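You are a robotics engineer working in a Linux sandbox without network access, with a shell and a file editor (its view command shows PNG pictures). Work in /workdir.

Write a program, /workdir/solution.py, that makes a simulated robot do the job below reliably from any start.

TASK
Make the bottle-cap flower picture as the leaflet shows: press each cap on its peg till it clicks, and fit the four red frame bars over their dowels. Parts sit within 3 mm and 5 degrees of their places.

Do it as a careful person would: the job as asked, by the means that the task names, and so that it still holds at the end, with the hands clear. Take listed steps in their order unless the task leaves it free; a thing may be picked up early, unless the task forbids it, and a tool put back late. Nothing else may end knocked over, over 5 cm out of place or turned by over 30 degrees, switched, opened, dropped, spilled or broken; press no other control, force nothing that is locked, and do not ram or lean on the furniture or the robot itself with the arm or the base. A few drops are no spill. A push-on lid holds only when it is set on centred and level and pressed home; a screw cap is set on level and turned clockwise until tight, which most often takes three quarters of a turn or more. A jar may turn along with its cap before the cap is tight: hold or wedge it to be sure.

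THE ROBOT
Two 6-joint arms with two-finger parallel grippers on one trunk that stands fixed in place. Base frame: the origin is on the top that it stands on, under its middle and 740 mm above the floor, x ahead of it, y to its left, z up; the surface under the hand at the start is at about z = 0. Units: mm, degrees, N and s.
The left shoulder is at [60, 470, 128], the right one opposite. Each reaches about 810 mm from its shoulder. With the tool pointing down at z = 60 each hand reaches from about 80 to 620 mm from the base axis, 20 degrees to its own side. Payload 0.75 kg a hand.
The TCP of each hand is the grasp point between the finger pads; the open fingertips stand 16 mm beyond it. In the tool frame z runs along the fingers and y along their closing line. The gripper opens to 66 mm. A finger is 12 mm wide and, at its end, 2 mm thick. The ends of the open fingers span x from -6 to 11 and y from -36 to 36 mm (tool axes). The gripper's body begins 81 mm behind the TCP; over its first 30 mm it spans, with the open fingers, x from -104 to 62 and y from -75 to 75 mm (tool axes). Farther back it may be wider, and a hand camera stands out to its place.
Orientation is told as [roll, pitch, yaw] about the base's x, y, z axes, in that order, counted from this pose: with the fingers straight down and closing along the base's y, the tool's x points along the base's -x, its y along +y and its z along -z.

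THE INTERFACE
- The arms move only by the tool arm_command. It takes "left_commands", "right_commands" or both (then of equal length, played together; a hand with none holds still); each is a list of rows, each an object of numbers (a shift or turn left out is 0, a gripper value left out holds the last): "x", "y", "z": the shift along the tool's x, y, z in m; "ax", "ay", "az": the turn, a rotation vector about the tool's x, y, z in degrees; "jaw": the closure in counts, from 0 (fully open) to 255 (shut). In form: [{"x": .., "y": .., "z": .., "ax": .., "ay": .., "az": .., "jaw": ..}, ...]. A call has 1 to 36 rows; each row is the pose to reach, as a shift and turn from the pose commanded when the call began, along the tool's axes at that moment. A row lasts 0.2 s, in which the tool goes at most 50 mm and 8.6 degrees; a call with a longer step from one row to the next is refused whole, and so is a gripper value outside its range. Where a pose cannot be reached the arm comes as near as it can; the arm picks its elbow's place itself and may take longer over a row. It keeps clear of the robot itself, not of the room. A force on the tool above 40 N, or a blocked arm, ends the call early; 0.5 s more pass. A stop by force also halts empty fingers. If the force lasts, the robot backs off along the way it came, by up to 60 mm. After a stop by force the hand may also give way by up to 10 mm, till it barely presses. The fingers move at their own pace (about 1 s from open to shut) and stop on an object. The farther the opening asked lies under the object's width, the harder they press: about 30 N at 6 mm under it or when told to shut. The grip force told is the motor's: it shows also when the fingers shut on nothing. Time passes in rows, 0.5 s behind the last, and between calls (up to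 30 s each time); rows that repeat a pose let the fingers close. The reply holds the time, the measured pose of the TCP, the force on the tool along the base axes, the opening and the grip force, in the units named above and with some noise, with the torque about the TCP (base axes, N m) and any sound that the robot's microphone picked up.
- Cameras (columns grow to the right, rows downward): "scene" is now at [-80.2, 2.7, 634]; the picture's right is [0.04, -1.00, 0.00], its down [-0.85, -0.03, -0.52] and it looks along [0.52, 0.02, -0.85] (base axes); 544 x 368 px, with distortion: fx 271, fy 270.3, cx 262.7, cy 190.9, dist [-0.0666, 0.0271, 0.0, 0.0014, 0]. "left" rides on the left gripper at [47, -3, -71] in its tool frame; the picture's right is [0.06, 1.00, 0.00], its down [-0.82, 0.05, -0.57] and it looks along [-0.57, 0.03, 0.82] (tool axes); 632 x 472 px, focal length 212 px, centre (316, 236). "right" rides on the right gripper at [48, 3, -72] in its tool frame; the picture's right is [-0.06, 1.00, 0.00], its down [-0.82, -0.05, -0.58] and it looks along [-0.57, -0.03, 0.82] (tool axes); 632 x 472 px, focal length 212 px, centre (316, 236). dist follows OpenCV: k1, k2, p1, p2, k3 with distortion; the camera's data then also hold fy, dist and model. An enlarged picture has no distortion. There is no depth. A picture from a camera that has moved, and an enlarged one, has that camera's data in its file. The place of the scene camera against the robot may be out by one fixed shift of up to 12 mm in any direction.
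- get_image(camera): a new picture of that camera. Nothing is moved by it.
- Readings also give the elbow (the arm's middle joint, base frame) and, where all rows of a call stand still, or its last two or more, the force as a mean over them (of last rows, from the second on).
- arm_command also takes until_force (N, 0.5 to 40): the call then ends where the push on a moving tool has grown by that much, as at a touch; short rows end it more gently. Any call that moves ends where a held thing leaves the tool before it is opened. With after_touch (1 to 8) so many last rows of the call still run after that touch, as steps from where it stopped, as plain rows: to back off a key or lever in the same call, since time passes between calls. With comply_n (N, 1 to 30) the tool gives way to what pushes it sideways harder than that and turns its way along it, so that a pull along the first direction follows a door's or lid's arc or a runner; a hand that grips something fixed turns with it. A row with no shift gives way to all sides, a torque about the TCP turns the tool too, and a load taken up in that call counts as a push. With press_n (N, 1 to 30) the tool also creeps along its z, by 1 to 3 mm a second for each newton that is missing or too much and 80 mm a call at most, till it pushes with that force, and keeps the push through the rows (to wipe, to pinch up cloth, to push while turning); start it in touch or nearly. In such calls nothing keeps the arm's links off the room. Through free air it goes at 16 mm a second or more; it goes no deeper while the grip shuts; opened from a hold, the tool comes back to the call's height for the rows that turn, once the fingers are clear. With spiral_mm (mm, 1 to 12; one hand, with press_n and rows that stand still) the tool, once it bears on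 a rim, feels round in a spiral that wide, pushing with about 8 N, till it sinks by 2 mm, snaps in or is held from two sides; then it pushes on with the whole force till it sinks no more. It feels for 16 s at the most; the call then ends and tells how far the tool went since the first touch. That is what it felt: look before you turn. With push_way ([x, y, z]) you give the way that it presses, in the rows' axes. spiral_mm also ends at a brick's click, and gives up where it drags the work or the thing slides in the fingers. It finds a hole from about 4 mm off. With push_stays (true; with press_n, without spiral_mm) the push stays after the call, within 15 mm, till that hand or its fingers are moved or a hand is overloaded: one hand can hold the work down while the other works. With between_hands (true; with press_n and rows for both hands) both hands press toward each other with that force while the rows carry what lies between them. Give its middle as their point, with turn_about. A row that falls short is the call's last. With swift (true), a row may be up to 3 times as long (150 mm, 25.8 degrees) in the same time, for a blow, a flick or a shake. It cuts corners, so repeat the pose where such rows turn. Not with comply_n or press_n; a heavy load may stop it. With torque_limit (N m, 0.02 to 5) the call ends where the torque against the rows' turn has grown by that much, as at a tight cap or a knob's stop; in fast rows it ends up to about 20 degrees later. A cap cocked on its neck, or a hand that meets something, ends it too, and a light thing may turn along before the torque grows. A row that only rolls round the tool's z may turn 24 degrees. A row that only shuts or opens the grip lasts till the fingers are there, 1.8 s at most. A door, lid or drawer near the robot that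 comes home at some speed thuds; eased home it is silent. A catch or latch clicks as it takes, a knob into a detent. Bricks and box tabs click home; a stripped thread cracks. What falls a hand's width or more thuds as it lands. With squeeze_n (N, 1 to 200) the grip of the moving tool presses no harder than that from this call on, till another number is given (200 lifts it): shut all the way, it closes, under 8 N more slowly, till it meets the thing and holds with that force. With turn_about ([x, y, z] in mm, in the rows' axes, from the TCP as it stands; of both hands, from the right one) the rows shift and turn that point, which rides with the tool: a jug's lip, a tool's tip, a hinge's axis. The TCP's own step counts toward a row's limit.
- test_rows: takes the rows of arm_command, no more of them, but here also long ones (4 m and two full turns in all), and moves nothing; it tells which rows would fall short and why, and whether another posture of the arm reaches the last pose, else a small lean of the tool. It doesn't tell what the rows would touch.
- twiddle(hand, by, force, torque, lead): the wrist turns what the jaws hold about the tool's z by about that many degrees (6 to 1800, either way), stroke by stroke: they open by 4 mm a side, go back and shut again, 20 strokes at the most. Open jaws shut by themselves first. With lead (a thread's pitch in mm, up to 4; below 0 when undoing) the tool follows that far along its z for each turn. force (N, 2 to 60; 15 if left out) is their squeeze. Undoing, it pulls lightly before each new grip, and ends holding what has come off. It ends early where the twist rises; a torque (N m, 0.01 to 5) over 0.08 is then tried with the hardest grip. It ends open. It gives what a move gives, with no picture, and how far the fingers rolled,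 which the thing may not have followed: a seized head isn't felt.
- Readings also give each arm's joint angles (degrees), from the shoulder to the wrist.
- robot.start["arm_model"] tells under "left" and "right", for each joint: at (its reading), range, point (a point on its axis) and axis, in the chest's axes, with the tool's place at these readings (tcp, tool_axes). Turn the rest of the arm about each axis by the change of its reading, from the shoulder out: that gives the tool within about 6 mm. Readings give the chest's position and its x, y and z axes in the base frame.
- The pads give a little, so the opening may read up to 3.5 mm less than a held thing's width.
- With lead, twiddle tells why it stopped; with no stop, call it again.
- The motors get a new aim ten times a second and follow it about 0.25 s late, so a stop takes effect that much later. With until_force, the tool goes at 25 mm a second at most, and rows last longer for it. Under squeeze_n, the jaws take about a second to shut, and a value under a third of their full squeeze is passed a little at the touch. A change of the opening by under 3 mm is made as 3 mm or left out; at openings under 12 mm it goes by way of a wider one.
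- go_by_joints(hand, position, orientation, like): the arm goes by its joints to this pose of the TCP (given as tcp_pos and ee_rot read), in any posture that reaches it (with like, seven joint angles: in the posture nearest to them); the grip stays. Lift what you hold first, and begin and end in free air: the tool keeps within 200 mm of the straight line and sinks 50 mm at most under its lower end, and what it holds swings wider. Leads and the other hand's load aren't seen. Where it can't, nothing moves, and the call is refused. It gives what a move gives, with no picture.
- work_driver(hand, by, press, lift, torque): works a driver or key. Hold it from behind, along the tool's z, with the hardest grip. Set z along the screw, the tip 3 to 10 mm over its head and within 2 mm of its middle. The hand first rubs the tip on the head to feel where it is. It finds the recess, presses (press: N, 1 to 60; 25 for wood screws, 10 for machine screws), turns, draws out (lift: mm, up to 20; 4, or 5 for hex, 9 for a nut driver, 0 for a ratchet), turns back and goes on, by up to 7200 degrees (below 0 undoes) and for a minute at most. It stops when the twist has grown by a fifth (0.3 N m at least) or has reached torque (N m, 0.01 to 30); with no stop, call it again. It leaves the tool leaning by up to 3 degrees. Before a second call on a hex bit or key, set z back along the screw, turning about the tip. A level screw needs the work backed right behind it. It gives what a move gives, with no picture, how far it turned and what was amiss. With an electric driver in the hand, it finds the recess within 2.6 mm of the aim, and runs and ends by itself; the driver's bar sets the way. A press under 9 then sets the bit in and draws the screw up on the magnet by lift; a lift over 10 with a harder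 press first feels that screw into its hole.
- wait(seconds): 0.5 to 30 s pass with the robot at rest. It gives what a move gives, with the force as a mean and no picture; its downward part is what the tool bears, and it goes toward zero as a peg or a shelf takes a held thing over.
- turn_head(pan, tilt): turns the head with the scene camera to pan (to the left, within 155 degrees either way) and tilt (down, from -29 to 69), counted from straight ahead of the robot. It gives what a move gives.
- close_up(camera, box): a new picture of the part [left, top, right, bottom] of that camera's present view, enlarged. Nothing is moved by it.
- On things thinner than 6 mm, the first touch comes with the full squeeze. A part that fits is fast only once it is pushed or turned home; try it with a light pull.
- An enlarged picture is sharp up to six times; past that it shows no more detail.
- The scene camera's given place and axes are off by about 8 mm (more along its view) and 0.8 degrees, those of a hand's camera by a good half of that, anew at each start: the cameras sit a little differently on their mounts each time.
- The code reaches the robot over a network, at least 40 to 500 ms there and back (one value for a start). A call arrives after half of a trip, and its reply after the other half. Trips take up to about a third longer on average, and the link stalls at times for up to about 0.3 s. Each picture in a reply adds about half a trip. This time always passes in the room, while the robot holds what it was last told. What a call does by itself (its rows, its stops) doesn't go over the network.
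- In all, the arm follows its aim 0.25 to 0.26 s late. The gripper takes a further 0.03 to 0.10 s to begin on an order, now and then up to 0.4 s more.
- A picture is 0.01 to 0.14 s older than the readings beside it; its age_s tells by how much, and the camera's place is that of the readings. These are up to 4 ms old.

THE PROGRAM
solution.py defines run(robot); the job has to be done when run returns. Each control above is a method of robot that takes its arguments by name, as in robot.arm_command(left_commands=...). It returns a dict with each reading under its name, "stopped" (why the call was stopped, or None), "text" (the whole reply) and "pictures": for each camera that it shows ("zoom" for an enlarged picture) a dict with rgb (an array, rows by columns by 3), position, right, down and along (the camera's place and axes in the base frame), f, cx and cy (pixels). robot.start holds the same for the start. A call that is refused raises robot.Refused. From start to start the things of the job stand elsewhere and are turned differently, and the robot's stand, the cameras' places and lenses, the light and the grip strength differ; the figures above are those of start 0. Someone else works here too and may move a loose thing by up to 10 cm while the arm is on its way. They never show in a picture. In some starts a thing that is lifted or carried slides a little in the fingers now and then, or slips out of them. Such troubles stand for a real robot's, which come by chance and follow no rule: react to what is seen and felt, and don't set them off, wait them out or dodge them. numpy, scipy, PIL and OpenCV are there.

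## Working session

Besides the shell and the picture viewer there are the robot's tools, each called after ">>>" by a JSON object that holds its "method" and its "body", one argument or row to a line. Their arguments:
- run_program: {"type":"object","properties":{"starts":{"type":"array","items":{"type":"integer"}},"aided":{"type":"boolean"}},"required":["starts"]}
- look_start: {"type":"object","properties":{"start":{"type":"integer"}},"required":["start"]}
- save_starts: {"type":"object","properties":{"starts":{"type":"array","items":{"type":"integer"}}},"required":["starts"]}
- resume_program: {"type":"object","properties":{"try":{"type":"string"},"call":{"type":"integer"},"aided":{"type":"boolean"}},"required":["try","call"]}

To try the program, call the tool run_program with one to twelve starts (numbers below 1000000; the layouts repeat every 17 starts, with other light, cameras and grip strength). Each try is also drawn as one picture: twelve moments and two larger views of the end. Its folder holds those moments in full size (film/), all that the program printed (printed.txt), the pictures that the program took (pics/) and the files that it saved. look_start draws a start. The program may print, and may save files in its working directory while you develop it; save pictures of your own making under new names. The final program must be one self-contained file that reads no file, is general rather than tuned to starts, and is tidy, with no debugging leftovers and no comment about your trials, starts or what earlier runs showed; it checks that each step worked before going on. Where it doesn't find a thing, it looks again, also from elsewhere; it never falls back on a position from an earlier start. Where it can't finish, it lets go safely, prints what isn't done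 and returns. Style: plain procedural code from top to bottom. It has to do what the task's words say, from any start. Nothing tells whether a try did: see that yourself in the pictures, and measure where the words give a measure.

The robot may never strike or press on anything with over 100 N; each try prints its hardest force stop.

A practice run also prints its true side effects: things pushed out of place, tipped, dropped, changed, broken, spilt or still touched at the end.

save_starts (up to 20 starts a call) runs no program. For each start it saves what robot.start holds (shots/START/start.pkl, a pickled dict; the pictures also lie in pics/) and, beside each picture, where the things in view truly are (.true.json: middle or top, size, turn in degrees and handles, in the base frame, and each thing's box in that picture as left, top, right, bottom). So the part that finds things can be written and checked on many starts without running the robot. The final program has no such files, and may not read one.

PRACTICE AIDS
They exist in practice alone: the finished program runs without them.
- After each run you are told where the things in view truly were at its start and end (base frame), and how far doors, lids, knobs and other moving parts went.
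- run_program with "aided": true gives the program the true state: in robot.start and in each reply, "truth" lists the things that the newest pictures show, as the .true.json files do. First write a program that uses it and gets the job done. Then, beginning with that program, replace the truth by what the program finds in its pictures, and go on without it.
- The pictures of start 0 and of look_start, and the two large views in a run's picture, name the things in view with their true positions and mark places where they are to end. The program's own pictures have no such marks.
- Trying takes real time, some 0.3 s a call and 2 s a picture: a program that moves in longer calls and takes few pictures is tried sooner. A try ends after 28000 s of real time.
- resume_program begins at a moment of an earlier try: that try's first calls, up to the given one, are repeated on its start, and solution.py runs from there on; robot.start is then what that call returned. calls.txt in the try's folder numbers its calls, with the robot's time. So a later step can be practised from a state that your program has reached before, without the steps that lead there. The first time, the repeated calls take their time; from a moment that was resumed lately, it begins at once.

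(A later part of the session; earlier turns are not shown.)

View /workdir/v/a.png

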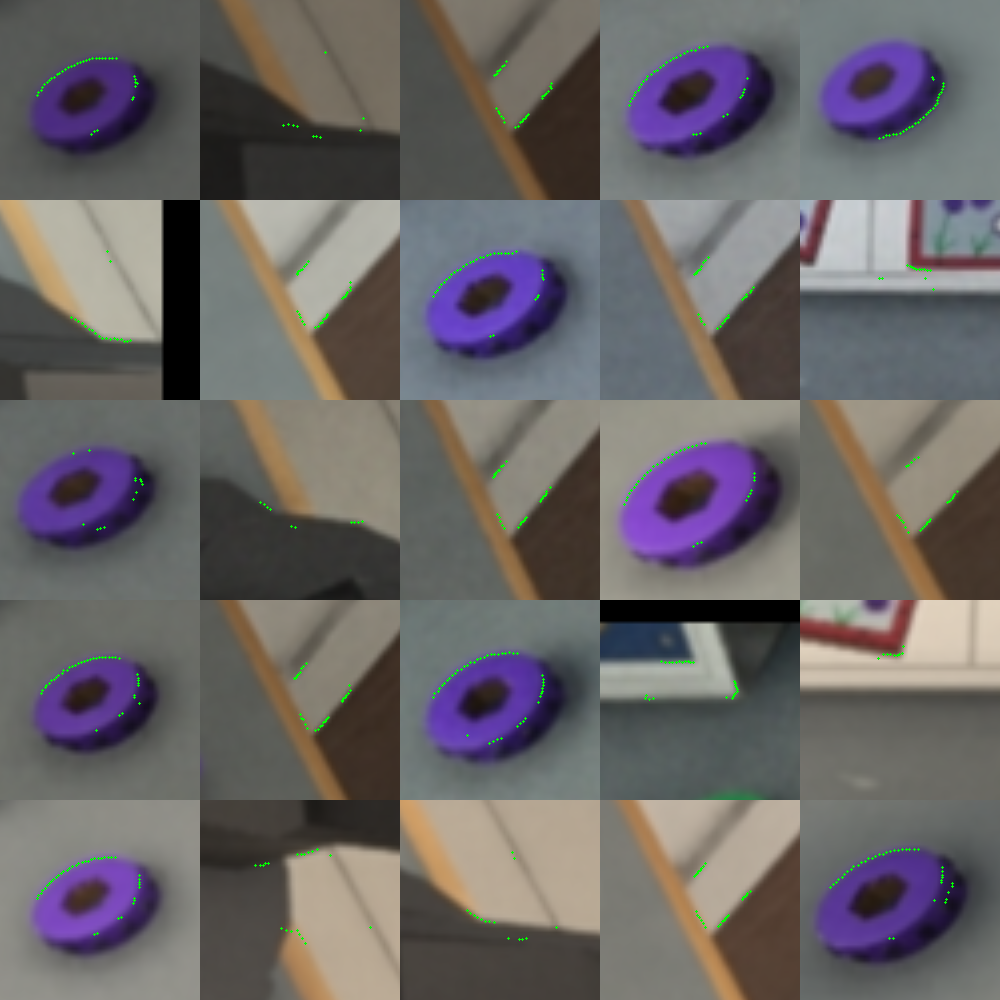

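```bash
cd /workdir && ls src dev runs && wc -l src/* && cat build.sh && cat src/10_base.py src/15_debug.py src/20_vision.py
```

```text
dev:
V.pkl
V2.pkl
b1.py
b2.py
b3.py
b4.py
c1.py
c10.py
c11.py
c2.py
c3.py
c4.py
c5.py
c6.py
c7.py
c8.py
c9.py
common.py
e1.py
e2.py
e3.py
e4.py
e5.py
e6.py
f1.py
fake.py
k1.py
k10.py
k11.py
k12.py
k13.py
k14.py
k2.py
k3.py
k4.py
k5.py
k6.py
k7.py
k8.py
k9.py
kin.py
lib.py
m_drop.py
m_probe.py
mk_resume.py
p1.py
pics.py
q1.py
q2.py
retries.py
s1.py
s2.py
s3.py
snaps.py
t_spiral.py
t_wig.py
trk.py

runs:
002_start1
003_start0
004_start0
005_start0
005_start1
006_start0
007_start0
008_start0
009_start0
009_start1
009_start2
009_start3
009_start4
009_start5
009_start6
009_start7
009_start8
010_start0
011_start0
012_start0
012_start9
013_start1
013_start2
013_start3
013_start7
014_start10
014_start11
014_start12
014_start13
014_start14
014_start15
014_start16
014_start4
014_start5
014_start6
014_start8
015_start6
016_start6
017_start15
018_start15
019_start15
020_start13
020_start15
020_start7

src:
10_base.py
15_debug.py
20_vision.py
25_parts.py
30_arm.py
40_survey.py
50_plan.py
60_handle.py
90_job.py
  157 src/10_base.py
   15 src/15_debug.py
  218 src/20_vision.py
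  153 src/25_parts.py
  242 src/30_arm.py
   78 src/40_survey.py
  169 src/50_plan.py
  178 src/60_handle.py
  109 src/90_job.py
 1319 total
#!/bin/bash
cd /workdir; cat src/[0-8]*.py ${1:-src/90*.py} > solution.py; python3 -m py_compile solution.py
"""Bottle-cap flower picture: press 14 caps on their pegs and fit the four frame bars.

Lengths are in mm and angles in radians.  Poses are 4 x 4 matrices.  The board's frame has its
origin on the table under the board's middle, x toward the flowers' heads and y to the left.
"""
from types import SimpleNamespace

import cv2
import numpy as np
from scipy.optimize import least_squares
from scipy.spatial.transform import Rotation

# ---------------------------------------------------------------- the kit

BOARD_TOP = 15.0
BOARD_HALF = np.array([114.6, 159.5])
RING_R = 21.04
PEG_R, PEG_H = 11.8, 9.0
DOWEL_H = 13.0
CAP_R, CAP_H = 13.8, 13.0
BAR_W, BAR_H, HOLE_R = 18.0, 14.0, 3.25
BAR_LENGTH = {"long": 320.0, "short": 193.0}
BAR_HOLE = {"long": 110.0, "short": 60.0}


def flower(x, y, first_petal):
    turns = np.radians(first_petal - 72 * np.arange(5))
    return [(x, y)] + [(x + 38 * np.cos(a), y + 38 * np.sin(a)) for a in turns]


PEGS = np.array(flower(30, 74, 10) + flower(34, -52, -10) + [(-40, 8), (-42, -112)])

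# ---------------------------------------------------------------- geometry

UP = np.array([0.0, 0.0, 1.0])
TOOL_DOWN = np.diag([-1.0, 1.0, -1.0])
inv = np.linalg.inv
norm = np.linalg.norm


def rot_x(a):
    return np.array([[1, 0, 0], [0, np.cos(a), -np.sin(a)], [0, np.sin(a), np.cos(a)]])


def rot_y(a):
    return np.array([[np.cos(a), 0, np.sin(a)], [0, 1, 0], [-np.sin(a), 0, np.cos(a)]])


def rot_z(a):
    return np.array([[np.cos(a), -np.sin(a), 0], [np.sin(a), np.cos(a), 0], [0, 0, 1]])


def pose(position=(0, 0, 0), rotation=np.eye(3)):
    T = np.eye(4)
    T[:3, :3], T[:3, 3] = rotation, position
    return T


def from_vector(v):
    return pose(v[:3], cv2.Rodrigues(np.array(v[3:], float))[0])


def to_vector(T):
    return np.r_[T[:3, 3], Rotation.from_matrix(T[:3, :3]).as_rotvec()]


def apply(T, points):
    return np.asarray(points, float) @ T[:3, :3].T + T[:3, 3]


def raised(T, height):
    return pose([0, 0, height]) @ T


def between(A, B, share):
    turn = Rotation.from_matrix(A[:3, :3].T @ B[:3, :3]).as_rotvec()
    return pose(A[:3, 3] + share * (B[:3, 3] - A[:3, 3]), A[:3, :3] @ cv2.Rodrigues(share * turn)[0])


def angle_between(A, B):
    return np.arccos(np.clip((np.trace(A[:3, :3].T @ B[:3, :3]) - 1) / 2, -1, 1))


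def heading(T):
    return np.arctan2(T[1, 0], T[0, 0])


def levelled(T, z=0.0):
    return pose([*T[:2, 3], z], rot_z(heading(T)))


def wrap(angle, period=2 * np.pi):
    return (angle + period / 2) % period - period / 2


def circle(count):
    t = np.linspace(0, 2 * np.pi, count, endpoint=False)
    return np.c_[np.cos(t), np.sin(t), 0 * t]


def hand_axes(yaw, lean=0.0):
    """Fingers down, the camera looking toward yaw; lean tips the fingers that way."""
    return rot_z(yaw) @ rot_y(-lean) @ TOOL_DOWN


# ---------------------------------------------------------------- the arms' kinematics

SHOULDER = np.array([60.0, 470.0, 128.0])
UPPER_ARM = np.array([59.55, 0.0, 300.0])
FOREARM, WRIST_TO_TCP = 300.0, 199.7
JOINT_LOW = np.radians([-150, -75, 22, -80, 8, -168])
JOINT_HIGH = np.radians([150, 66, 168, 80, 120, 168])


def chain(side, q):
    """The tool's pose as the motors read it, with a point on each joint's axis and the axes."""
    R = rot_z(-side * q[0])
    shoulder, across = SHOULDER * [1, side, 1], R[:, 1]
    elbow = shoulder + R @ rot_y(q[1]) @ UPPER_ARM
    R = R @ rot_y(q[1] + q[2] - np.pi / 2)
    wrist = elbow + FOREARM * R[:, 0]
    R = R @ rot_x(-side * q[3])
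    axes = [-side * UP, across, across, -side * R[:, 0], R[:, 1]]
    R = R @ rot_y(q[4]) @ rot_x(-side * q[5])
    T = pose(wrist + WRIST_TO_TCP * R[:, 0], R @ rot_y(np.pi / 2))
    return T, np.array([shoulder, shoulder, elbow, wrist, wrist, wrist]), np.array(axes + [-side * R[:, 0]])


def solve_joints(side, T):
    """Joint angles, elbow up, for a tool pose; beyond its reach the arm is stretched out."""
    w = T[:3, 3] - WRIST_TO_TCP * T[:3, 2] - SHOULDER * [1, side, 1]
    upper, offset = norm(UPPER_ARM), np.arctan2(UPPER_ARM[0], UPPER_ARM[2])
    waist = np.arctan2(w[1], w[0])
    bend = np.arccos(np.clip((w @ w - upper ** 2 - FOREARM ** 2) / (2 * upper * FOREARM), -1, 1))
    rise = np.arctan2(w[2], norm(w[:2])) + np.arctan2(FOREARM * np.sin(bend), upper + FOREARM * np.cos(bend))
    M = (rot_z(waist) @ rot_y(bend - rise)).T @ T[:3, :3] @ rot_y(-np.pi / 2)
    return np.array([-side * waist, np.pi / 2 - rise - offset, bend + offset,
                     -side * np.arctan2(M[1, 0], -M[2, 0]), np.arccos(np.clip(M[0, 0], -1, 1)),
                     -side * np.arctan2(M[0, 1], M[0, 2])])


def jacobian(side, q):
    T, points, axes = chain(side, q)
    return np.vstack([np.cross(axes, T[:3, 3] - points).T, axes.T])


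def weight_torques(side, q):
    """The torques (N m) that the arm's own weight puts on its joints."""
    T, points, axes = chain(side, q)
    masses = [(2, 0.8, 0.3 * points[1] + 0.7 * points[2]), (3, 0.75, (points[2] + points[3]) / 2),
              (6, 0.9, apply(T, [-10, 0, -110]))]
    torques = np.zeros(6)
    for last, kg, at in masses:
        torques[:last] -= 9.81e-3 * kg * (np.cross(at - points, UP) * axes).sum(1)[:last]
    return torques


import pickle, time  #dbg
LOG, TRACE, ROBOT = [], [], []  #dbg
def V(T): return to_vector(T) * [1, 1, 1, 57.3, 57.3, 57.3]  #dbg
def trace(*a):  #dbg
    TRACE.append(f"[{ROBOT[0].calls}] " + " ".join(str(np.round(x, 2).tolist()).replace(", ", " ") if isinstance(x, (float, np.ndarray, np.floating)) else str(x) for x in a))  #dbg
class Counted:  #dbg
    def __init__(s, r): s.r, s.calls, s.start, s.Refused = r, 0, r.start, r.Refused; ROBOT.append(s)  #dbg
    def __getattr__(s, n):  #dbg
        def f(*a, **k):  #dbg
            s.calls += 1  #dbg
            return getattr(s.r, n)(*a, **k)  #dbg
        return f  #dbg
def dump():  #dbg
    open("trace.txt", "w").write("\n".join(TRACE) + "\n"); pickle.dump(LOG, open("log.pkl", "wb"))  #dbg
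DEBUG = False  #dbg
# ---------------------------------------------------------------- pictures and edges


def make_view(picture):
    axes = np.c_[picture["right"], picture["down"], picture["along"]]
    u, _, v = np.linalg.svd(axes)
    image = cv2.GaussianBlur(np.asarray(picture["rgb"], np.float32), (0, 0), 0.7)
    return SimpleNamespace(told=pose(picture["position"], u @ v), f=picture["f"], image=image,
                           centre=np.array([picture["cx"], picture["cy"]]) - 0.5,
                           size=np.array(image.shape[1::-1]))


def pixels(view, points):
    """Project points that are given in the camera's frame."""
    return view.centre + view.f * points[..., :2] / np.maximum(points[..., 2:], 1e-3)


def in_view(view, points, margin=0):
    uv = pixels(view, points)
    return (points[..., 2] > 12) & (uv > margin).all(-1) & (uv < view.size - 1 - margin).all(-1)


def sample(image, uv):
    grid = np.asarray(uv, np.float32).reshape(len(uv), -1, 2)
    colours = cv2.remap(image, grid[..., 0], grid[..., 1], cv2.INTER_LINEAR, borderMode=cv2.BORDER_REPLICATE)
    return colours.reshape(*uv.shape[:-1], -1)


def logs(colours):
    return np.log(colours + 6)


def find_edges(view, X, points, along, outward, reach, accept):
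    """Seek an outline within reach (mm) of where the pose X (thing to camera) puts it.

    accept(inside, outside) judges the colours on an edge's two sides.  Returns the points whose
    edge was found, with its pixel and normal, and how many points lay in view.
    """
    seen = in_view(view, apply(X, points), 4)
    points, along, outward = points[seen], along[seen], outward[seen]
    if not len(points):
        return SimpleNamespace(view=view, points=points, uv=np.zeros((0, 2)), normal=np.zeros((0, 2)), tried=0)
    Q = apply(X, points)
    uv = pixels(view, Q)
    tangent = pixels(view, apply(X, points + 0.05 * along)) - uv
    normal = tangent[:, ::-1] * [1, -1] / (norm(tangent, axis=1, keepdims=True) + 1e-12)
    normal *= np.sign(((pixels(view, apply(X, points + 0.05 * outward)) - uv) * normal).sum(1, keepdims=True))
    reach = np.clip(reach * view.f / Q[:, 2:], 1.5, 90)
    gap = 5
    steps = np.arange(-int(2 * reach.max()) - gap - 1, int(2 * reach.max()) + gap + 2) * 0.5
    profile = sample(view.image, uv[:, None] + steps[:, None] * normal[:, None])
    inside, outside, steps = profile[:, :-2 * gap], profile[:, 2 * gap:], steps[gap:-gap]
    change = (outside - inside) / (norm(outside - inside, axis=2, keepdims=True) + 1e-6)
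    slope = ((profile[:, gap + 1:1 - gap] - profile[:, gap - 1:-1 - gap]) * change).sum(2)
    good = accept(inside, outside) & (abs(steps) <= reach)
    good[:, 1:-1] &= (slope[:, 1:-1] >= slope[:, :-2]) & (slope[:, 1:-1] > slope[:, 2:])
    good[:, [0, -1]] = False
    score = np.where(good, slope * (1 - 0.5 * (steps / reach) ** 2), 0)
    k = np.nonzero(score.max(1) > 1.5)[0]
    j = score.argmax(1)[k]
    before, peak, after = slope[k, j - 1], slope[k, j], slope[k, j + 1]
    shift = steps[j] + 0.25 * (before - after) / np.minimum(before - 2 * peak + after, -1e-6)
    return SimpleNamespace(view=view, points=points[k], uv=uv[k] + shift[:, None] * normal[k],
                           normal=normal[k], tried=len(points))


def fit_outline(outline, guess, spread, reaches, start=None):
    """Fit a pose (thing to camera) to the edges that outline(pose, reach) finds.

    spread tells how far guess may be off, as shifts along and turns about the thing's own axes.
    """
    X = guess if start is None else start
    for reach in reaches:
        found = outline(X, reach)
        for _ in range(4):
            info = np.diag(1 / np.square(spread))
            pull = -info @ to_vector(inv(guess) @ X)
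            misses = []
            for e in found:
                Q = apply(X, e.points)
                per_mm = e.view.f / Q[:, 2]
                miss = ((pixels(e.view, Q) - e.uv) * e.normal).sum(1)
                G = np.c_[e.normal, -(e.normal * Q[:, :2]).sum(1) / Q[:, 2]] * per_mm[:, None] @ X[:3, :3]
                J = np.c_[G, np.cross(e.points, G)]
                scale = np.maximum(0.4 * reach * per_mm, 0.4)
                weight = 1 / (scale * (1 + (miss / scale) ** 2)) ** 2
                info = info + J.T @ (J * weight[:, None])
                pull = pull - J.T @ (miss * weight)
                misses.append(abs(miss) / np.maximum(0.55 * reach * per_mm, 0.9))
            X = X @ from_vector(np.linalg.solve(info, pull))
    hits = np.array([(m < 1).sum() for m in misses])
    tried = np.array([e.tried for e in found])
    return SimpleNamespace(X=X, cover=inv(info), hits=hits.sum(), share=hits.sum() / max(tried.sum(), 1),
                           shares=hits / np.maximum(tried, 1), found=found)


def flatten(view, camera, low, high, cell, z):
    """The picture laid out on the level z, rows along x and columns along y, and what it covers."""
    x, y = np.meshgrid(np.arange(low[0], high[0], cell), np.arange(low[1], high[1], cell), indexing="ij")
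    Q = apply(inv(camera), np.stack([x, y, 0 * x + z], -1))
    return sample(view.image, pixels(view, Q)), in_view(view, Q)


# ---------------------------------------------------------------- the board


def is_pale(colours):
    l = logs(colours)
    return (abs(l[..., 0] - l[..., 1]) < 0.27) & (abs(l[..., 2] - l[..., 1]) < 0.22)


def ring_edge(inside, outside):
    d = logs(inside) - logs(outside)
    return (d[..., 1] < -0.2) & (d[..., 2] - d[..., 1] > 0.13) & (d[..., 0] - d[..., 1] > 0.06) & is_pale(outside)


def rim_edge(inside, outside):
    d = logs(outside) - logs(inside)
    return (d[..., 2] < -0.2) & (d[..., 1] > -1.4) & (d[..., 0] - d[..., 1] < 0.45) & is_pale(inside)


def board_marks():
    """Points and outward directions of the printed rings and of the board's rim."""
    outward = np.tile(circle(60), (len(PEGS), 1))
    rings = np.c_[np.repeat(PEGS, 60, 0), np.full(len(outward), BOARD_TOP)] + RING_R * outward
    free = (norm(rings[:, None, :2] - PEGS, axis=2) < RING_R + 1.5).sum(1) < 2
    sides = np.repeat(circle(4).round(), 60, 0)
    run = np.tile(np.linspace(-0.98, 0.98, 60), 4)[:, None] * np.cross(UP, sides)
    rim = (sides + run) * np.r_[BOARD_HALF, 0] + BOARD_TOP * UP
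    return [(rings[free], outward[free], ring_edge), (rim, sides, rim_edge)]


BOARD_MARKS = board_marks()


def track_board(view, guess, reaches=(5, 2.5, 1.2, 0.7), capped=(), spread=(40, 40, 30, 0.1, 0.1, 0.2)):
    """The board's pose in the camera's frame; capped lists the pegs that carry a cap."""
    eye = inv(guess)[:3, 3]
    radii = np.where(np.isin(np.arange(len(PEGS)), capped), CAP_R, PEG_R) + 1
    marks = []
    for points, outward, accept in BOARD_MARKS:
        clear = np.ones(len(points), bool)
        for z in (CAP_H / 2, CAP_H):
            sight = points + (eye - points) * z / (eye[2] - BOARD_TOP)
            clear &= (norm(sight[:, None, :2] - PEGS, axis=2) > radii).all(1)
        marks.append((points[clear], outward[clear], accept))

    def outline(X, reach):
        return [find_edges(view, X, p, np.cross(UP, n), n, reach, accept) for p, n, accept in marks]

    return fit_outline(outline, guess, spread, reaches)


def search_board(view, camera, centre, capped=()):
    """Find the board anywhere round centre, given a rough pose of the camera."""
    cell, half = 3, 260
    low = np.asarray(centre[:2]) - half
    image, seen = flatten(view, camera, low, low + 2 * half, cell, BOARD_TOP)
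    l = logs(image)
    purple = (l[..., 0] - l[..., 1] > 0.07) & (l[..., 2] - l[..., 1] > 0.12) & (image.max(2) > 45) & seen
    purple = cv2.GaussianBlur(purple.astype(np.float32), (0, 0), 1.2)
    x, y = np.mgrid[-44:45, -44:45] * cell
    guesses = []
    for yaw in np.radians(np.arange(-24, 25, 4)):
        pegs = PEGS @ rot_z(yaw)[:2, :2].T
        d = np.hypot(x[..., None] - pegs[:, 0], y[..., None] - pegs[:, 1]).min(2)
        pattern = np.select([d < 10, d < RING_R, d < RING_R + 15], [-0.3, 1, -0.6], 0).astype(np.float32)
        score = cv2.filter2D(purple, -1, pattern, borderType=cv2.BORDER_CONSTANT)
        at = low + cell * np.array(np.unravel_index(score.argmax(), score.shape))
        guesses.append((score.max(), inv(camera) @ pose([*at, 0], rot_z(yaw))))
    guesses.sort(key=lambda g: -g[0])
    best = None
    for tilt in ([0, 0], [0.05, 0], [-0.05, 0], [0, 0.05], [0, -0.05]):
        for _, guess in guesses[:3]:
            fit = track_board(view, guess @ from_vector([0, 0, 0, *tilt, 0]), (10, 6, 3, 1.5, 0.7), capped)
            if best is None or fit.hits > best.hits:
                best = fit
            if best.share > 0.6 and best.hits > 200:
                return best
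    return best if best.share > 0.4 and best.hits > 150 else None


# ---------------------------------------------------------------- the fingers

TIP = 16.0
FINGER_EDGES = [([7.9, -0.1, 16.14], [-1.9, -0.18, 15.86], [0, -1, 0]),
                ([7.89, 1.63, 16.14], [11.97, 10.59, -4], [1, 0, 0.5]),
                ([-1.9, -0.18, 15.86], [-8.82, 1.78, -4], [-0.3, -1, 0])]


def finger_edge(inside, outside):
    return (outside.sum(-1) > 1.7 * inside.sum(-1)) & (inside.max(-1) < 100) & is_pale(outside)


def fit_fingers(shots, mount):
    """The camera's pose in the tool's frame, from views of the fingers at known openings."""
    def outline(X, reach):
        found = []
        for view, width in shots:
            for mirror in ([1, 1, 1], [1, -1, 1]):
                for a, b, outward in FINGER_EDGES:
                    points = (np.linspace(a, b, 20)[2:-2] + [0, width / 2, 0]) * mirror
                    along = np.tile(points[1] - points[0], (len(points), 1))
                    found.append(find_edges(view, X, points, along, 0 * along + np.multiply(outward, mirror),
                                            reach, finger_edge))
        return found

    best = None
    for shift in np.vstack([np.zeros(3), 5 * np.eye(3), -5 * np.eye(3)]):
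        fit = fit_outline(outline, inv(mount), [6, 6, 6, 0.005, 0.005, 0.005], (9, 6, 4, 2, 1, 0.5),
                          inv(mount) @ pose(shift))
        if best is None or fit.hits > best.hits:
            best = fit
        if best.share > 0.7:
            break
    return best
```

```bash
cd /workdir && cat src/25_parts.py src/30_arm.py
```

```text
# ---------------------------------------------------------------- caps and bars in pictures

COLOURS = ("yellow", "violet", "white")
TABLE_LOW, TABLE_HIGH = np.array([-60, -660]), np.array([780, 680])
CELL = 2


def tints(colours):
    l = logs(colours)
    return l[..., 0] - l[..., 1], l[..., 2] - l[..., 1]


def warmth(colours):
    l = logs(colours)
    return l[..., 0] - l[..., 2]


def has_colour(kind, colours):
    red, blue = tints(colours)
    if kind == "violet":
        return (blue > 0.55) & (red > 0.1) & (red < blue + 0.1)
    if kind == "yellow":
        return (blue < -0.7) & (red < 0.6)
    if kind == "white":
        return is_pale(colours)
    return (red > 0.33) & (blue > -0.2 - 0.15 * red) & (red > blue + 0.22)


def strength(kind, colours):
    """A measure that is higher on such a part than on what lies round it."""
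    red, blue = tints(colours)
    return {"violet": blue, "yellow": -blue, "white": 1.5 * logs(colours)[..., 1]}.get(kind, red)


def outline_points(kind):
    """Points round a part's underside, for keeping it clear of things."""
    if kind in COLOURS:
        return CAP_R * circle(8)
    return np.array([(x * BAR_LENGTH[kind] / 2, y * BAR_W / 2, 0) for x in np.linspace(-1, 1, 11) for y in (1, -1)])


def cap_outline(kind, eye):
    """Points, directions and outward directions of a cap's outline as seen from eye."""
    rounding = 2.4 if kind == "violet" else 1.7
    outward = circle(72)
    out = outward @ eye - CAP_R
    tilt = np.arctan2(np.maximum(-out, 0), eye[2] - CAP_H)[:, None]
    top = (CAP_R - rounding + rounding * np.cos(tilt)) * outward + (CAP_H - rounding + rounding * np.sin(tilt)) * UP
    points = np.where(out[:, None] > 0, CAP_R * outward, top)
    return points, np.cross(UP, outward), outward


def bar_outline(kind, eye):
    """The same for a bar's long sides, its ends and its two holes."""
    half, parts = np.array([BAR_LENGTH[kind] / 2, BAR_W / 2, 0]), []
    for axis, count in ((1, 60), (0, 12)):
        outward = np.repeat([np.eye(3)[axis], -np.eye(3)[axis]], count, 0)
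        along = np.cross(UP, outward)
        points = (outward + np.tile(np.linspace(-0.85, 0.85, count), 2)[:, None] * along) * half
        points[((eye - points) * outward).sum(1) < 0, 2] = BAR_H
        parts.append((points, along, outward))
    outward = np.tile(circle(24), (2, 1))
    centres = np.repeat([[BAR_HOLE[kind], 0, BAR_H], [-BAR_HOLE[kind], 0, BAR_H]], 24, 0)
    return parts + [(centres + HOLE_R * outward, np.cross(UP, outward), -outward)]


def fit_part(view, kind, guess, spread, reaches, start=None):
    """A part's pose in the camera's frame; its origin is the middle of its underside."""
    def border(inside, outside):
        return has_colour(kind, inside) & (strength(kind, inside) > strength(kind, outside) + 0.17)

    def hole(inside, outside):
        return has_colour(kind, inside) & (logs(outside)[..., 0] < logs(inside)[..., 0] - 0.15)

    def outline(X, reach):
        eye = inv(X)[:3, 3]
        if kind in COLOURS:
            return [find_edges(view, X, *cap_outline(kind, eye), reach, border)]
        sides, ends, holes = bar_outline(kind, eye)
        return [find_edges(view, X, *sides, reach, border), find_edges(view, X, *ends, reach, border),
                find_edges(view, X, *holes, min(reach, 3), hole)]

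    return fit_outline(outline, guess, spread, reaches, start)


def blobs(mask, low, cell):
    count, labels = cv2.connectedComponents(mask.astype(np.uint8))
    return [low + cell * np.argwhere(labels == i) for i in np.nonzero(np.bincount(labels.ravel()) > 200 / cell ** 2)[0] if i]


def main_axes(blob):
    return np.linalg.svd(blob - blob.mean(0), full_matrices=False)[2]


def split_caps(blob, eye):
    """Cut a patch of a cap's colour into single caps."""
    slant = norm(blob.mean(0) - eye[:2]) / eye[2]
    count = max(int(0.4 + len(blob) * CELL ** 2 / (CAP_R * (np.pi * CAP_R + 2 * CAP_H * slant))), 1)
    return np.array_split(blob[np.argsort(blob @ main_axes(blob)[0])], count) if count <= 3 else []


def split_bars(blob):
    """Cut a red patch into straight strips, the longest first."""
    if np.ptp(blob @ main_axes(blob)[1]) < 38:
        return [blob]
    across = (blob - blob.mean(0)) @ circle(360)[:180, :2].T
    offsets = np.arange(-150, 150, 2)
    counts = np.array([(abs(across - offset) < 12).sum(0) for offset in offsets])
    offset, way = np.unravel_index(counts.argmax(), counts.shape)
    away = abs(across[:, way] - offsets[offset])
    return [strip for strip in (blob[away < 12], blob[away > 16]) if len(strip) * CELL ** 2 > 1500]


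def guess_parts(view, camera, z, allowed):
    """Rough poses of parts that would stand at the level z, from the colours where allowed(x, y)."""
    image, seen = flatten(view, camera, TABLE_LOW, TABLE_HIGH, CELL, z + CAP_H / 2)
    seen[seen] = allowed(*(TABLE_LOW + CELL * np.argwhere(seen)).T)
    if seen.sum() < 500:
        return []
    light = logs(image)[..., 1]
    level = np.percentile(light[seen], 65)
    plain = np.where(seen & is_pale(image) & (light > level - 0.7), light, level)
    white = light > cv2.medianBlur((40 * plain).astype(np.uint8), 35) / 40 + 0.27
    if z > 0:
        warm = cv2.GaussianBlur(warmth(image), (0, 0), 1)
        white = warm > np.median(warm[seen]) + 0.05
    guesses = []
    for colour in COLOURS + ("red",):
        mask = seen & has_colour(colour, image) & (white if colour == "white" else True)
        for patch in blobs(cv2.morphologyEx(mask.astype(np.uint8), cv2.MORPH_OPEN, np.ones((3, 3))), TABLE_LOW, CELL):
            for blob in split_caps(patch, camera[:3, 3]) if colour in COLOURS else split_bars(patch):
                middle, way = blob.mean(0), main_axes(blob)[0]
                run = (blob - middle) @ way
                kind = colour if colour in COLOURS else min(BAR_LENGTH, key=lambda k: abs(BAR_LENGTH[k] - np.ptp(run)))
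                if abs(np.ptp(run) - BAR_LENGTH.get(kind, 2 * CAP_R) - 4) < 22:
                    at = pose([*middle + way * (run.max() + run.min()) / 2, z], rot_z(np.arctan2(way[1], way[0])))
                    guesses.append(SimpleNamespace(kind=kind, pose=at, stray=True, area=len(blob) * CELL ** 2))
    return guesses


def find_parts(view, camera, allowed):
    """The caps and bars that lie flat on the table, where allowed(x, y)."""
    found = []
    for guess in guess_parts(view, camera, 0, allowed):
        kind = guess.kind
        spread = [8, 8, 0.01, 1e-4, 1e-4, 1e-4] if kind in COLOURS else [8, 8, 10, 1e-4, 1e-4, 0.05]
        fit = fit_part(view, kind, inv(camera) @ guess.pose, spread, (6, 3, 2))
        whole = in_view(view, apply(fit.X, outline_points(kind)), 3).all()
        if whole and (fit.share > 0.75 if kind in COLOURS else fit.shares.min() > 0.4 and fit.shares.mean() > 0.65):
            found.append(SimpleNamespace(kind=kind, pose=levelled(camera @ fit.X), stray=False, share=fit.share))
    return found


# ---------------------------------------------------------------- moving the arms

SAG = np.radians([0, 0.15, 0.14, 0, 0, 0])
FRICTION = np.radians([0.33, 0.87, 0.52, 0.2, 0.25, 0.38])
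GIVE = np.radians([0.19, 0.19, 0.2, 0.75, 0.75, 1.8])
LEVER = np.array([500, 500, 350, 200, 200, 120])
OPEN = 66.0
KEEP_OUT = np.array([(0, 0, 58, 84)] + [(60, y, r, h) for y in (470, -470) for r, h in ((120, 72), (85, 137))])


def hand_hull(width):
    """Points on the outside of the fingers, the camera and the gripper's body."""
    half = width / 2
    levels = [(TIP, -2, 8, half), (TIP, -2, 8, half + 2), (10, -4, 9, half + 4.7), (5, -6, 10, half + 7),
              (-4, -9, 12, half + 11), (-30, -20, 18, half + 24), (-60, -35, 30, half + 40), (-60, 25, 72, 25),
              (-81, -104, 62, 75), (-81, -104, 62, 25), (-150, -110, 70, 80)]
    return np.array([(x, side * y, z) for z, back, front, y in levels
                     for x in np.linspace(back, front, 3) for side in (1, -1)])


OPEN_HAND = hand_hull(OPEN)


class Setback(Exception):
    """A step did not work; the job may go on with a fresh attempt."""


def make_arm(job, name, side):
    arm = SimpleNamespace(job=job, name=name, side=side, offsets=np.zeros(6), base=np.eye(4), command=None,
                          extra=np.zeros((3, 6)), sightings=[], tried=[], parked=False, heard="", load=None)
    note(arm, job.robot.start)
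    arm.mount = inv(chain(side, arm.q)[0]) @ make_view(job.robot.start["pictures"][name]).told
    return arm


def note(arm, reply):
    axes = Rotation.from_euler("xyz", reply[arm.name + "_ee_rot"], degrees=True).as_matrix() @ TOOL_DOWN
    arm.q = solve_joints(arm.side, pose(reply[arm.name + "_tcp_pos"], axes))
    arm.width = reply[arm.name + "_width"]
    arm.force = np.array(reply[arm.name + "_force"])
    arm.reply = reply
    arm.heard += " ".join(line for line in reply["text"].splitlines() if line.startswith("heard"))


def tool(arm, q=None):
    """Where the tool truly is."""
    return arm.base @ chain(arm.side, (arm.q if q is None else q) + arm.offsets)[0]


def camera(arm):
    return tool(arm) @ arm.mount


def joints(arm, T):
    """The joint readings at which the tool is truly at T."""
    return solve_joints(arm.side, inv(arm.base) @ T) - arm.offsets


def reachable(arm, T, margin=0.0):
    """Whether the joints get there, and the robot lets the hand come that near to its own body."""
    q = joints(arm, T)
    if (q < JOINT_LOW + margin).any() or (q > JOINT_HIGH - margin).any():
        return False
    hull = apply(chain(arm.side, q)[0], OPEN_HAND)[:, None]
    return not ((norm(hull[..., :2] - KEEP_OUT[:, :2], axis=2) < KEEP_OUT[:, 2]) & (hull[..., 2] < KEEP_OUT[:, 3])).any()


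def aim(arm, q, way=0):
    """The joint command that brings the soft joints to q, each sliding the given way."""
    way = np.zeros(6, int) + way
    return q - SAG * weight_torques(arm.side, q) + way * FRICTION + arm.extra[way, np.arange(6)]


def jump(arm, T):
    """Go by the joints; this also fixes what the commanded pose is."""
    command = chain(arm.side, aim(arm, joints(arm, T)))[0]
    angles = Rotation.from_matrix(command[:3, :3] @ TOOL_DOWN).as_euler("xyz", degrees=True)
    note(arm, arm.job.robot.go_by_joints(hand=arm.name, position=command[:3, 3].tolist(), orientation=angles.tolist(),
                                         like=list(arm.reply[arm.name + "_joint angles"])))
    arm.command, arm.parked = command, False


def send(arm, commands, width=None, **options):
    """Play joint commands as rows, splitting steps that are too long."""
    poses = [arm.command]
    for q in commands:
        last, T = poses[-1], chain(arm.side, q)[0]
        count = 1 + int(max(norm(T[:3, 3] - last[:3, 3]) / 48, angle_between(last, T) / np.radians(8.3)))
        poses += [between(last, T, (i + 1) / count) for i in range(count)]
    arm.parked = False
    for first in range(1, len(poses), 36):
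        rows = []
        for T in poses[first:first + 36]:
            v = to_vector(inv(arm.command) @ T)
            rows.append(dict(zip(("x", "y", "z", "ax", "ay", "az"), np.r_[v[:3] / 1000, np.degrees(v[3:])].tolist())))
            if width is not None:
                rows[-1]["jaw"] = int(round(255 * (1 - width / OPEN)))
        note(arm, arm.job.robot.arm_command(**{arm.name + "_commands": rows}, **options))
        arm.command = poses[first + len(rows) - 1]
        if arm.reply["stopped"] or "out of reach" in arm.reply["text"]:
            arm.command = chain(arm.side, aim(arm, arm.q))[0]
            raise Setback(f"the {arm.name} arm fell short: {arm.reply['stopped'] or 'out of reach'}")


def grip(arm, width):
    """Set the opening while the arm rests in the middle of its friction."""
    send(arm, [aim(arm, arm.q)])
    note(arm, arm.job.robot.arm_command(**{arm.name + "_commands": [{"jaw": int(round(255 * (1 - width / OPEN)))}] * 2}))


def follow(arm, path, width=None):
    """Run through joint readings, leading each joint by its friction."""
    commands, way, last = [], np.zeros(6, int), arm.q
    for q in path:
        way = np.where(abs(q - last) * LEVER > 0.1, np.sign(q - last), way).astype(int)
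        commands.append(aim(arm, q, way))
        last = q
    send(arm, commands + commands[-1:], width)
    return way


def eased(count):
    return (1 - np.cos(np.pi * np.arange(1, count + 1) / count)) / 2


def move(arm, goal, pace=25.0, width=None):
    """Go to goal in a straight line, at about pace mm a row."""
    start = tool(arm)
    count = 1 + int(max(norm(goal[:3, 3] - start[:3, 3]) / pace, angle_between(start, goal) / np.radians(5)))
    return follow(arm, [joints(arm, between(start, goal, s)) for s in eased(count + 1)], width)


def settle(arm, goal, tolerance=0.6, points=((0, 0, TIP),), slack=1.3):
    """Nudge the arm till the given points of the tool are level with where goal puts them.

    Their height may be off by slack.  The last millimetres are left to the wrist, which is finer.
    """
    for attempt in range(9):
        now, start = tool(arm), arm.q
        error = apply(goal, points) - apply(now, points)
        miss = norm(error[:, :2], axis=1).max()
        if (miss < tolerance and abs(error[:, 2]).max() < slack) or attempt == 8:
            return miss
        step = joints(arm, goal) - start
        if miss < 2 and abs(error[:, 2]).max() < slack and angle_between(now, goal) < 0.015:
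            axes = chain(arm.side, start + arm.offsets)[2][3:] @ arm.base[:3, :3].T
            wrist = now[:3, 3] - WRIST_TO_TCP * now[:3, 2]
            J = np.vstack([np.cross(axes, p - wrist)[:, :2].T for p in apply(now, points)])
            step = np.r_[0, 0, 0, np.linalg.solve(J.T @ J + 15 ** 2 * np.eye(3), J.T @ error[:, :2].ravel())]
        way = np.where(abs(step) * LEVER > 0.35 * tolerance, np.sign(step), 0).astype(int)
        send(arm, [aim(arm, start + step * abs(way) * s, way) for s in (0, 0.5, 1, 1)])
        arm.extra[way, np.arange(6)] += 0.4 * abs(way) * np.clip(start + step - arm.q, -0.004, 0.004)
        arm.extra[1:] = np.clip(arm.extra[1:], -FRICTION, FRICTION)
        arm.extra[0] = arm.extra[1:].mean(0)


def sink(arm, start):
    """Go to start and on downward in gentle steps; tell whether the hand came to bear on something."""
    move(arm, start, 4)
    step, free = np.clip(7 * GIVE @ jacobian(arm.side, arm.q)[2] ** 2 / 1000, 1.2, 3.5), arm.force[2]
    for depth in np.arange(step, 12 + step, step):
        follow(arm, [joints(arm, raised(start, -depth))] * 2)
        if arm.force[2] > free + 6 or tool(arm)[2, 3] > start[2, 3] - depth + 2.8:
            return True
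    return False


def push(arm, goal, newtons):
    """Press straight down with about that force while the tool stays over goal."""
    q = joints(arm, goal)
    send(arm, [aim(arm, q, [0, 1, 0, 0, 0, 0]) - GIVE * newtons * jacobian(arm.side, q)[2] / 1000] * 4)


def look(arm, box=None):
    robot = arm.job.robot
    if box is None:
        return make_view(robot.get_image(camera=arm.name)["pictures"][arm.name])
    return make_view(robot.close_up(camera=arm.name, box=[int(b) for b in box])["pictures"]["zoom"])


def park_pose(arm):
    return pose([300, 500 * arm.side, 240], hand_axes(0))


# ---------------------------------------------------------------- calibration

FINGER_BOX = (190, 120, 442, 308)


def calibrate(arm):
    """Fit the joints' zero errors and the arm's footing to all sightings of the board."""
    spread = np.r_[np.radians([0.01, 0.6, 0.6, 6, 3, 3]), 20, 20, 1.5, np.radians([0.04, 0.04, 4]),
                   0.3, 0.3, 0.3, np.radians([0.25, 0.25, 0.25])]

    def misfit(z):
        x = z * spread
        base, mount = from_vector(x[6:12]), arm.seen_mount @ from_vector(x[12:])
        errors = [to_vector(inv(seen) @ base @ chain(arm.side, q + x[:6])[0] @ mount) for q, seen in arm.sightings]
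        return np.r_[(np.array(errors) / [0.5, 0.5, 0.5, 0.0025, 0.0025, 0.0025]).ravel(), z]

    fit = least_squares(misfit, getattr(arm, "solution", np.zeros(len(spread))), max_nfev=10)
    arm.solution, x = fit.x, fit.x * spread
    arm.offsets, arm.base, arm.mount = x[:6], from_vector(x[6:12]), arm.seen_mount @ from_vector(x[12:])
    return np.sqrt(np.mean(fit.fun ** 2))


def sight_board(arm, view):
    """The camera's true pose, told by the board in this view, or None."""
    job = arm.job
    fit = track_board(view, inv(camera(arm)) @ job.board, capped=job.capped)
    if fit.share < 0.45 or fit.hits < 150:
        fit = search_board(view, camera(arm), job.board[:3, 3], job.capped)
    return None if fit is None else job.board @ inv(fit.X)


def get_to_know(arm):
    """Look at the fingers and at the board from several postures to learn where the hand truly is."""
    job, side = arm.job, arm.side
    arm.seen_mount = arm.mount
    stations = [(-50, 90, 150, 55, 0), (-60, 20, 95, 0, 0), (-40, 190, 110, 95, -10), (10, 40, 90, 130, 10),
                (-110, 110, 90, 20, -15), (-40, 230, 130, 10, 0)]
    for number, (x, y, z, yaw, lean) in enumerate(stations):
        goal = job.board @ pose([x, side * y, z], hand_axes(np.radians(-side * yaw), np.radians(lean)))
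        if not reachable(arm, goal):
            continue
        move(arm, goal, 30)
        if number == 1:
            shots = []
            for width in (20, OPEN):
                grip(arm, width)
                shots.append((look(arm, FINGER_BOX), arm.width))
            fit = fit_fingers(shots, arm.mount)
            trace(arm.name, "fingers", fit.share, V(inv(fit.X) @ inv(arm.mount)))  #dbg
            arm.seen_mount = inv(fit.X)
        seen = sight_board(arm, look(arm))
        if seen is not None:
            arm.sightings.append((arm.q, seen))
            rms = calibrate(arm)
    LOG.append(("calib", side, arm.sightings, arm.seen_mount, arm.offsets, arm.base, arm.mount, job.board, job.eye))  #dbg
    trace(arm.name, len(arm.sightings), rms, np.degrees(arm.offsets), V(arm.base))  #dbg
```

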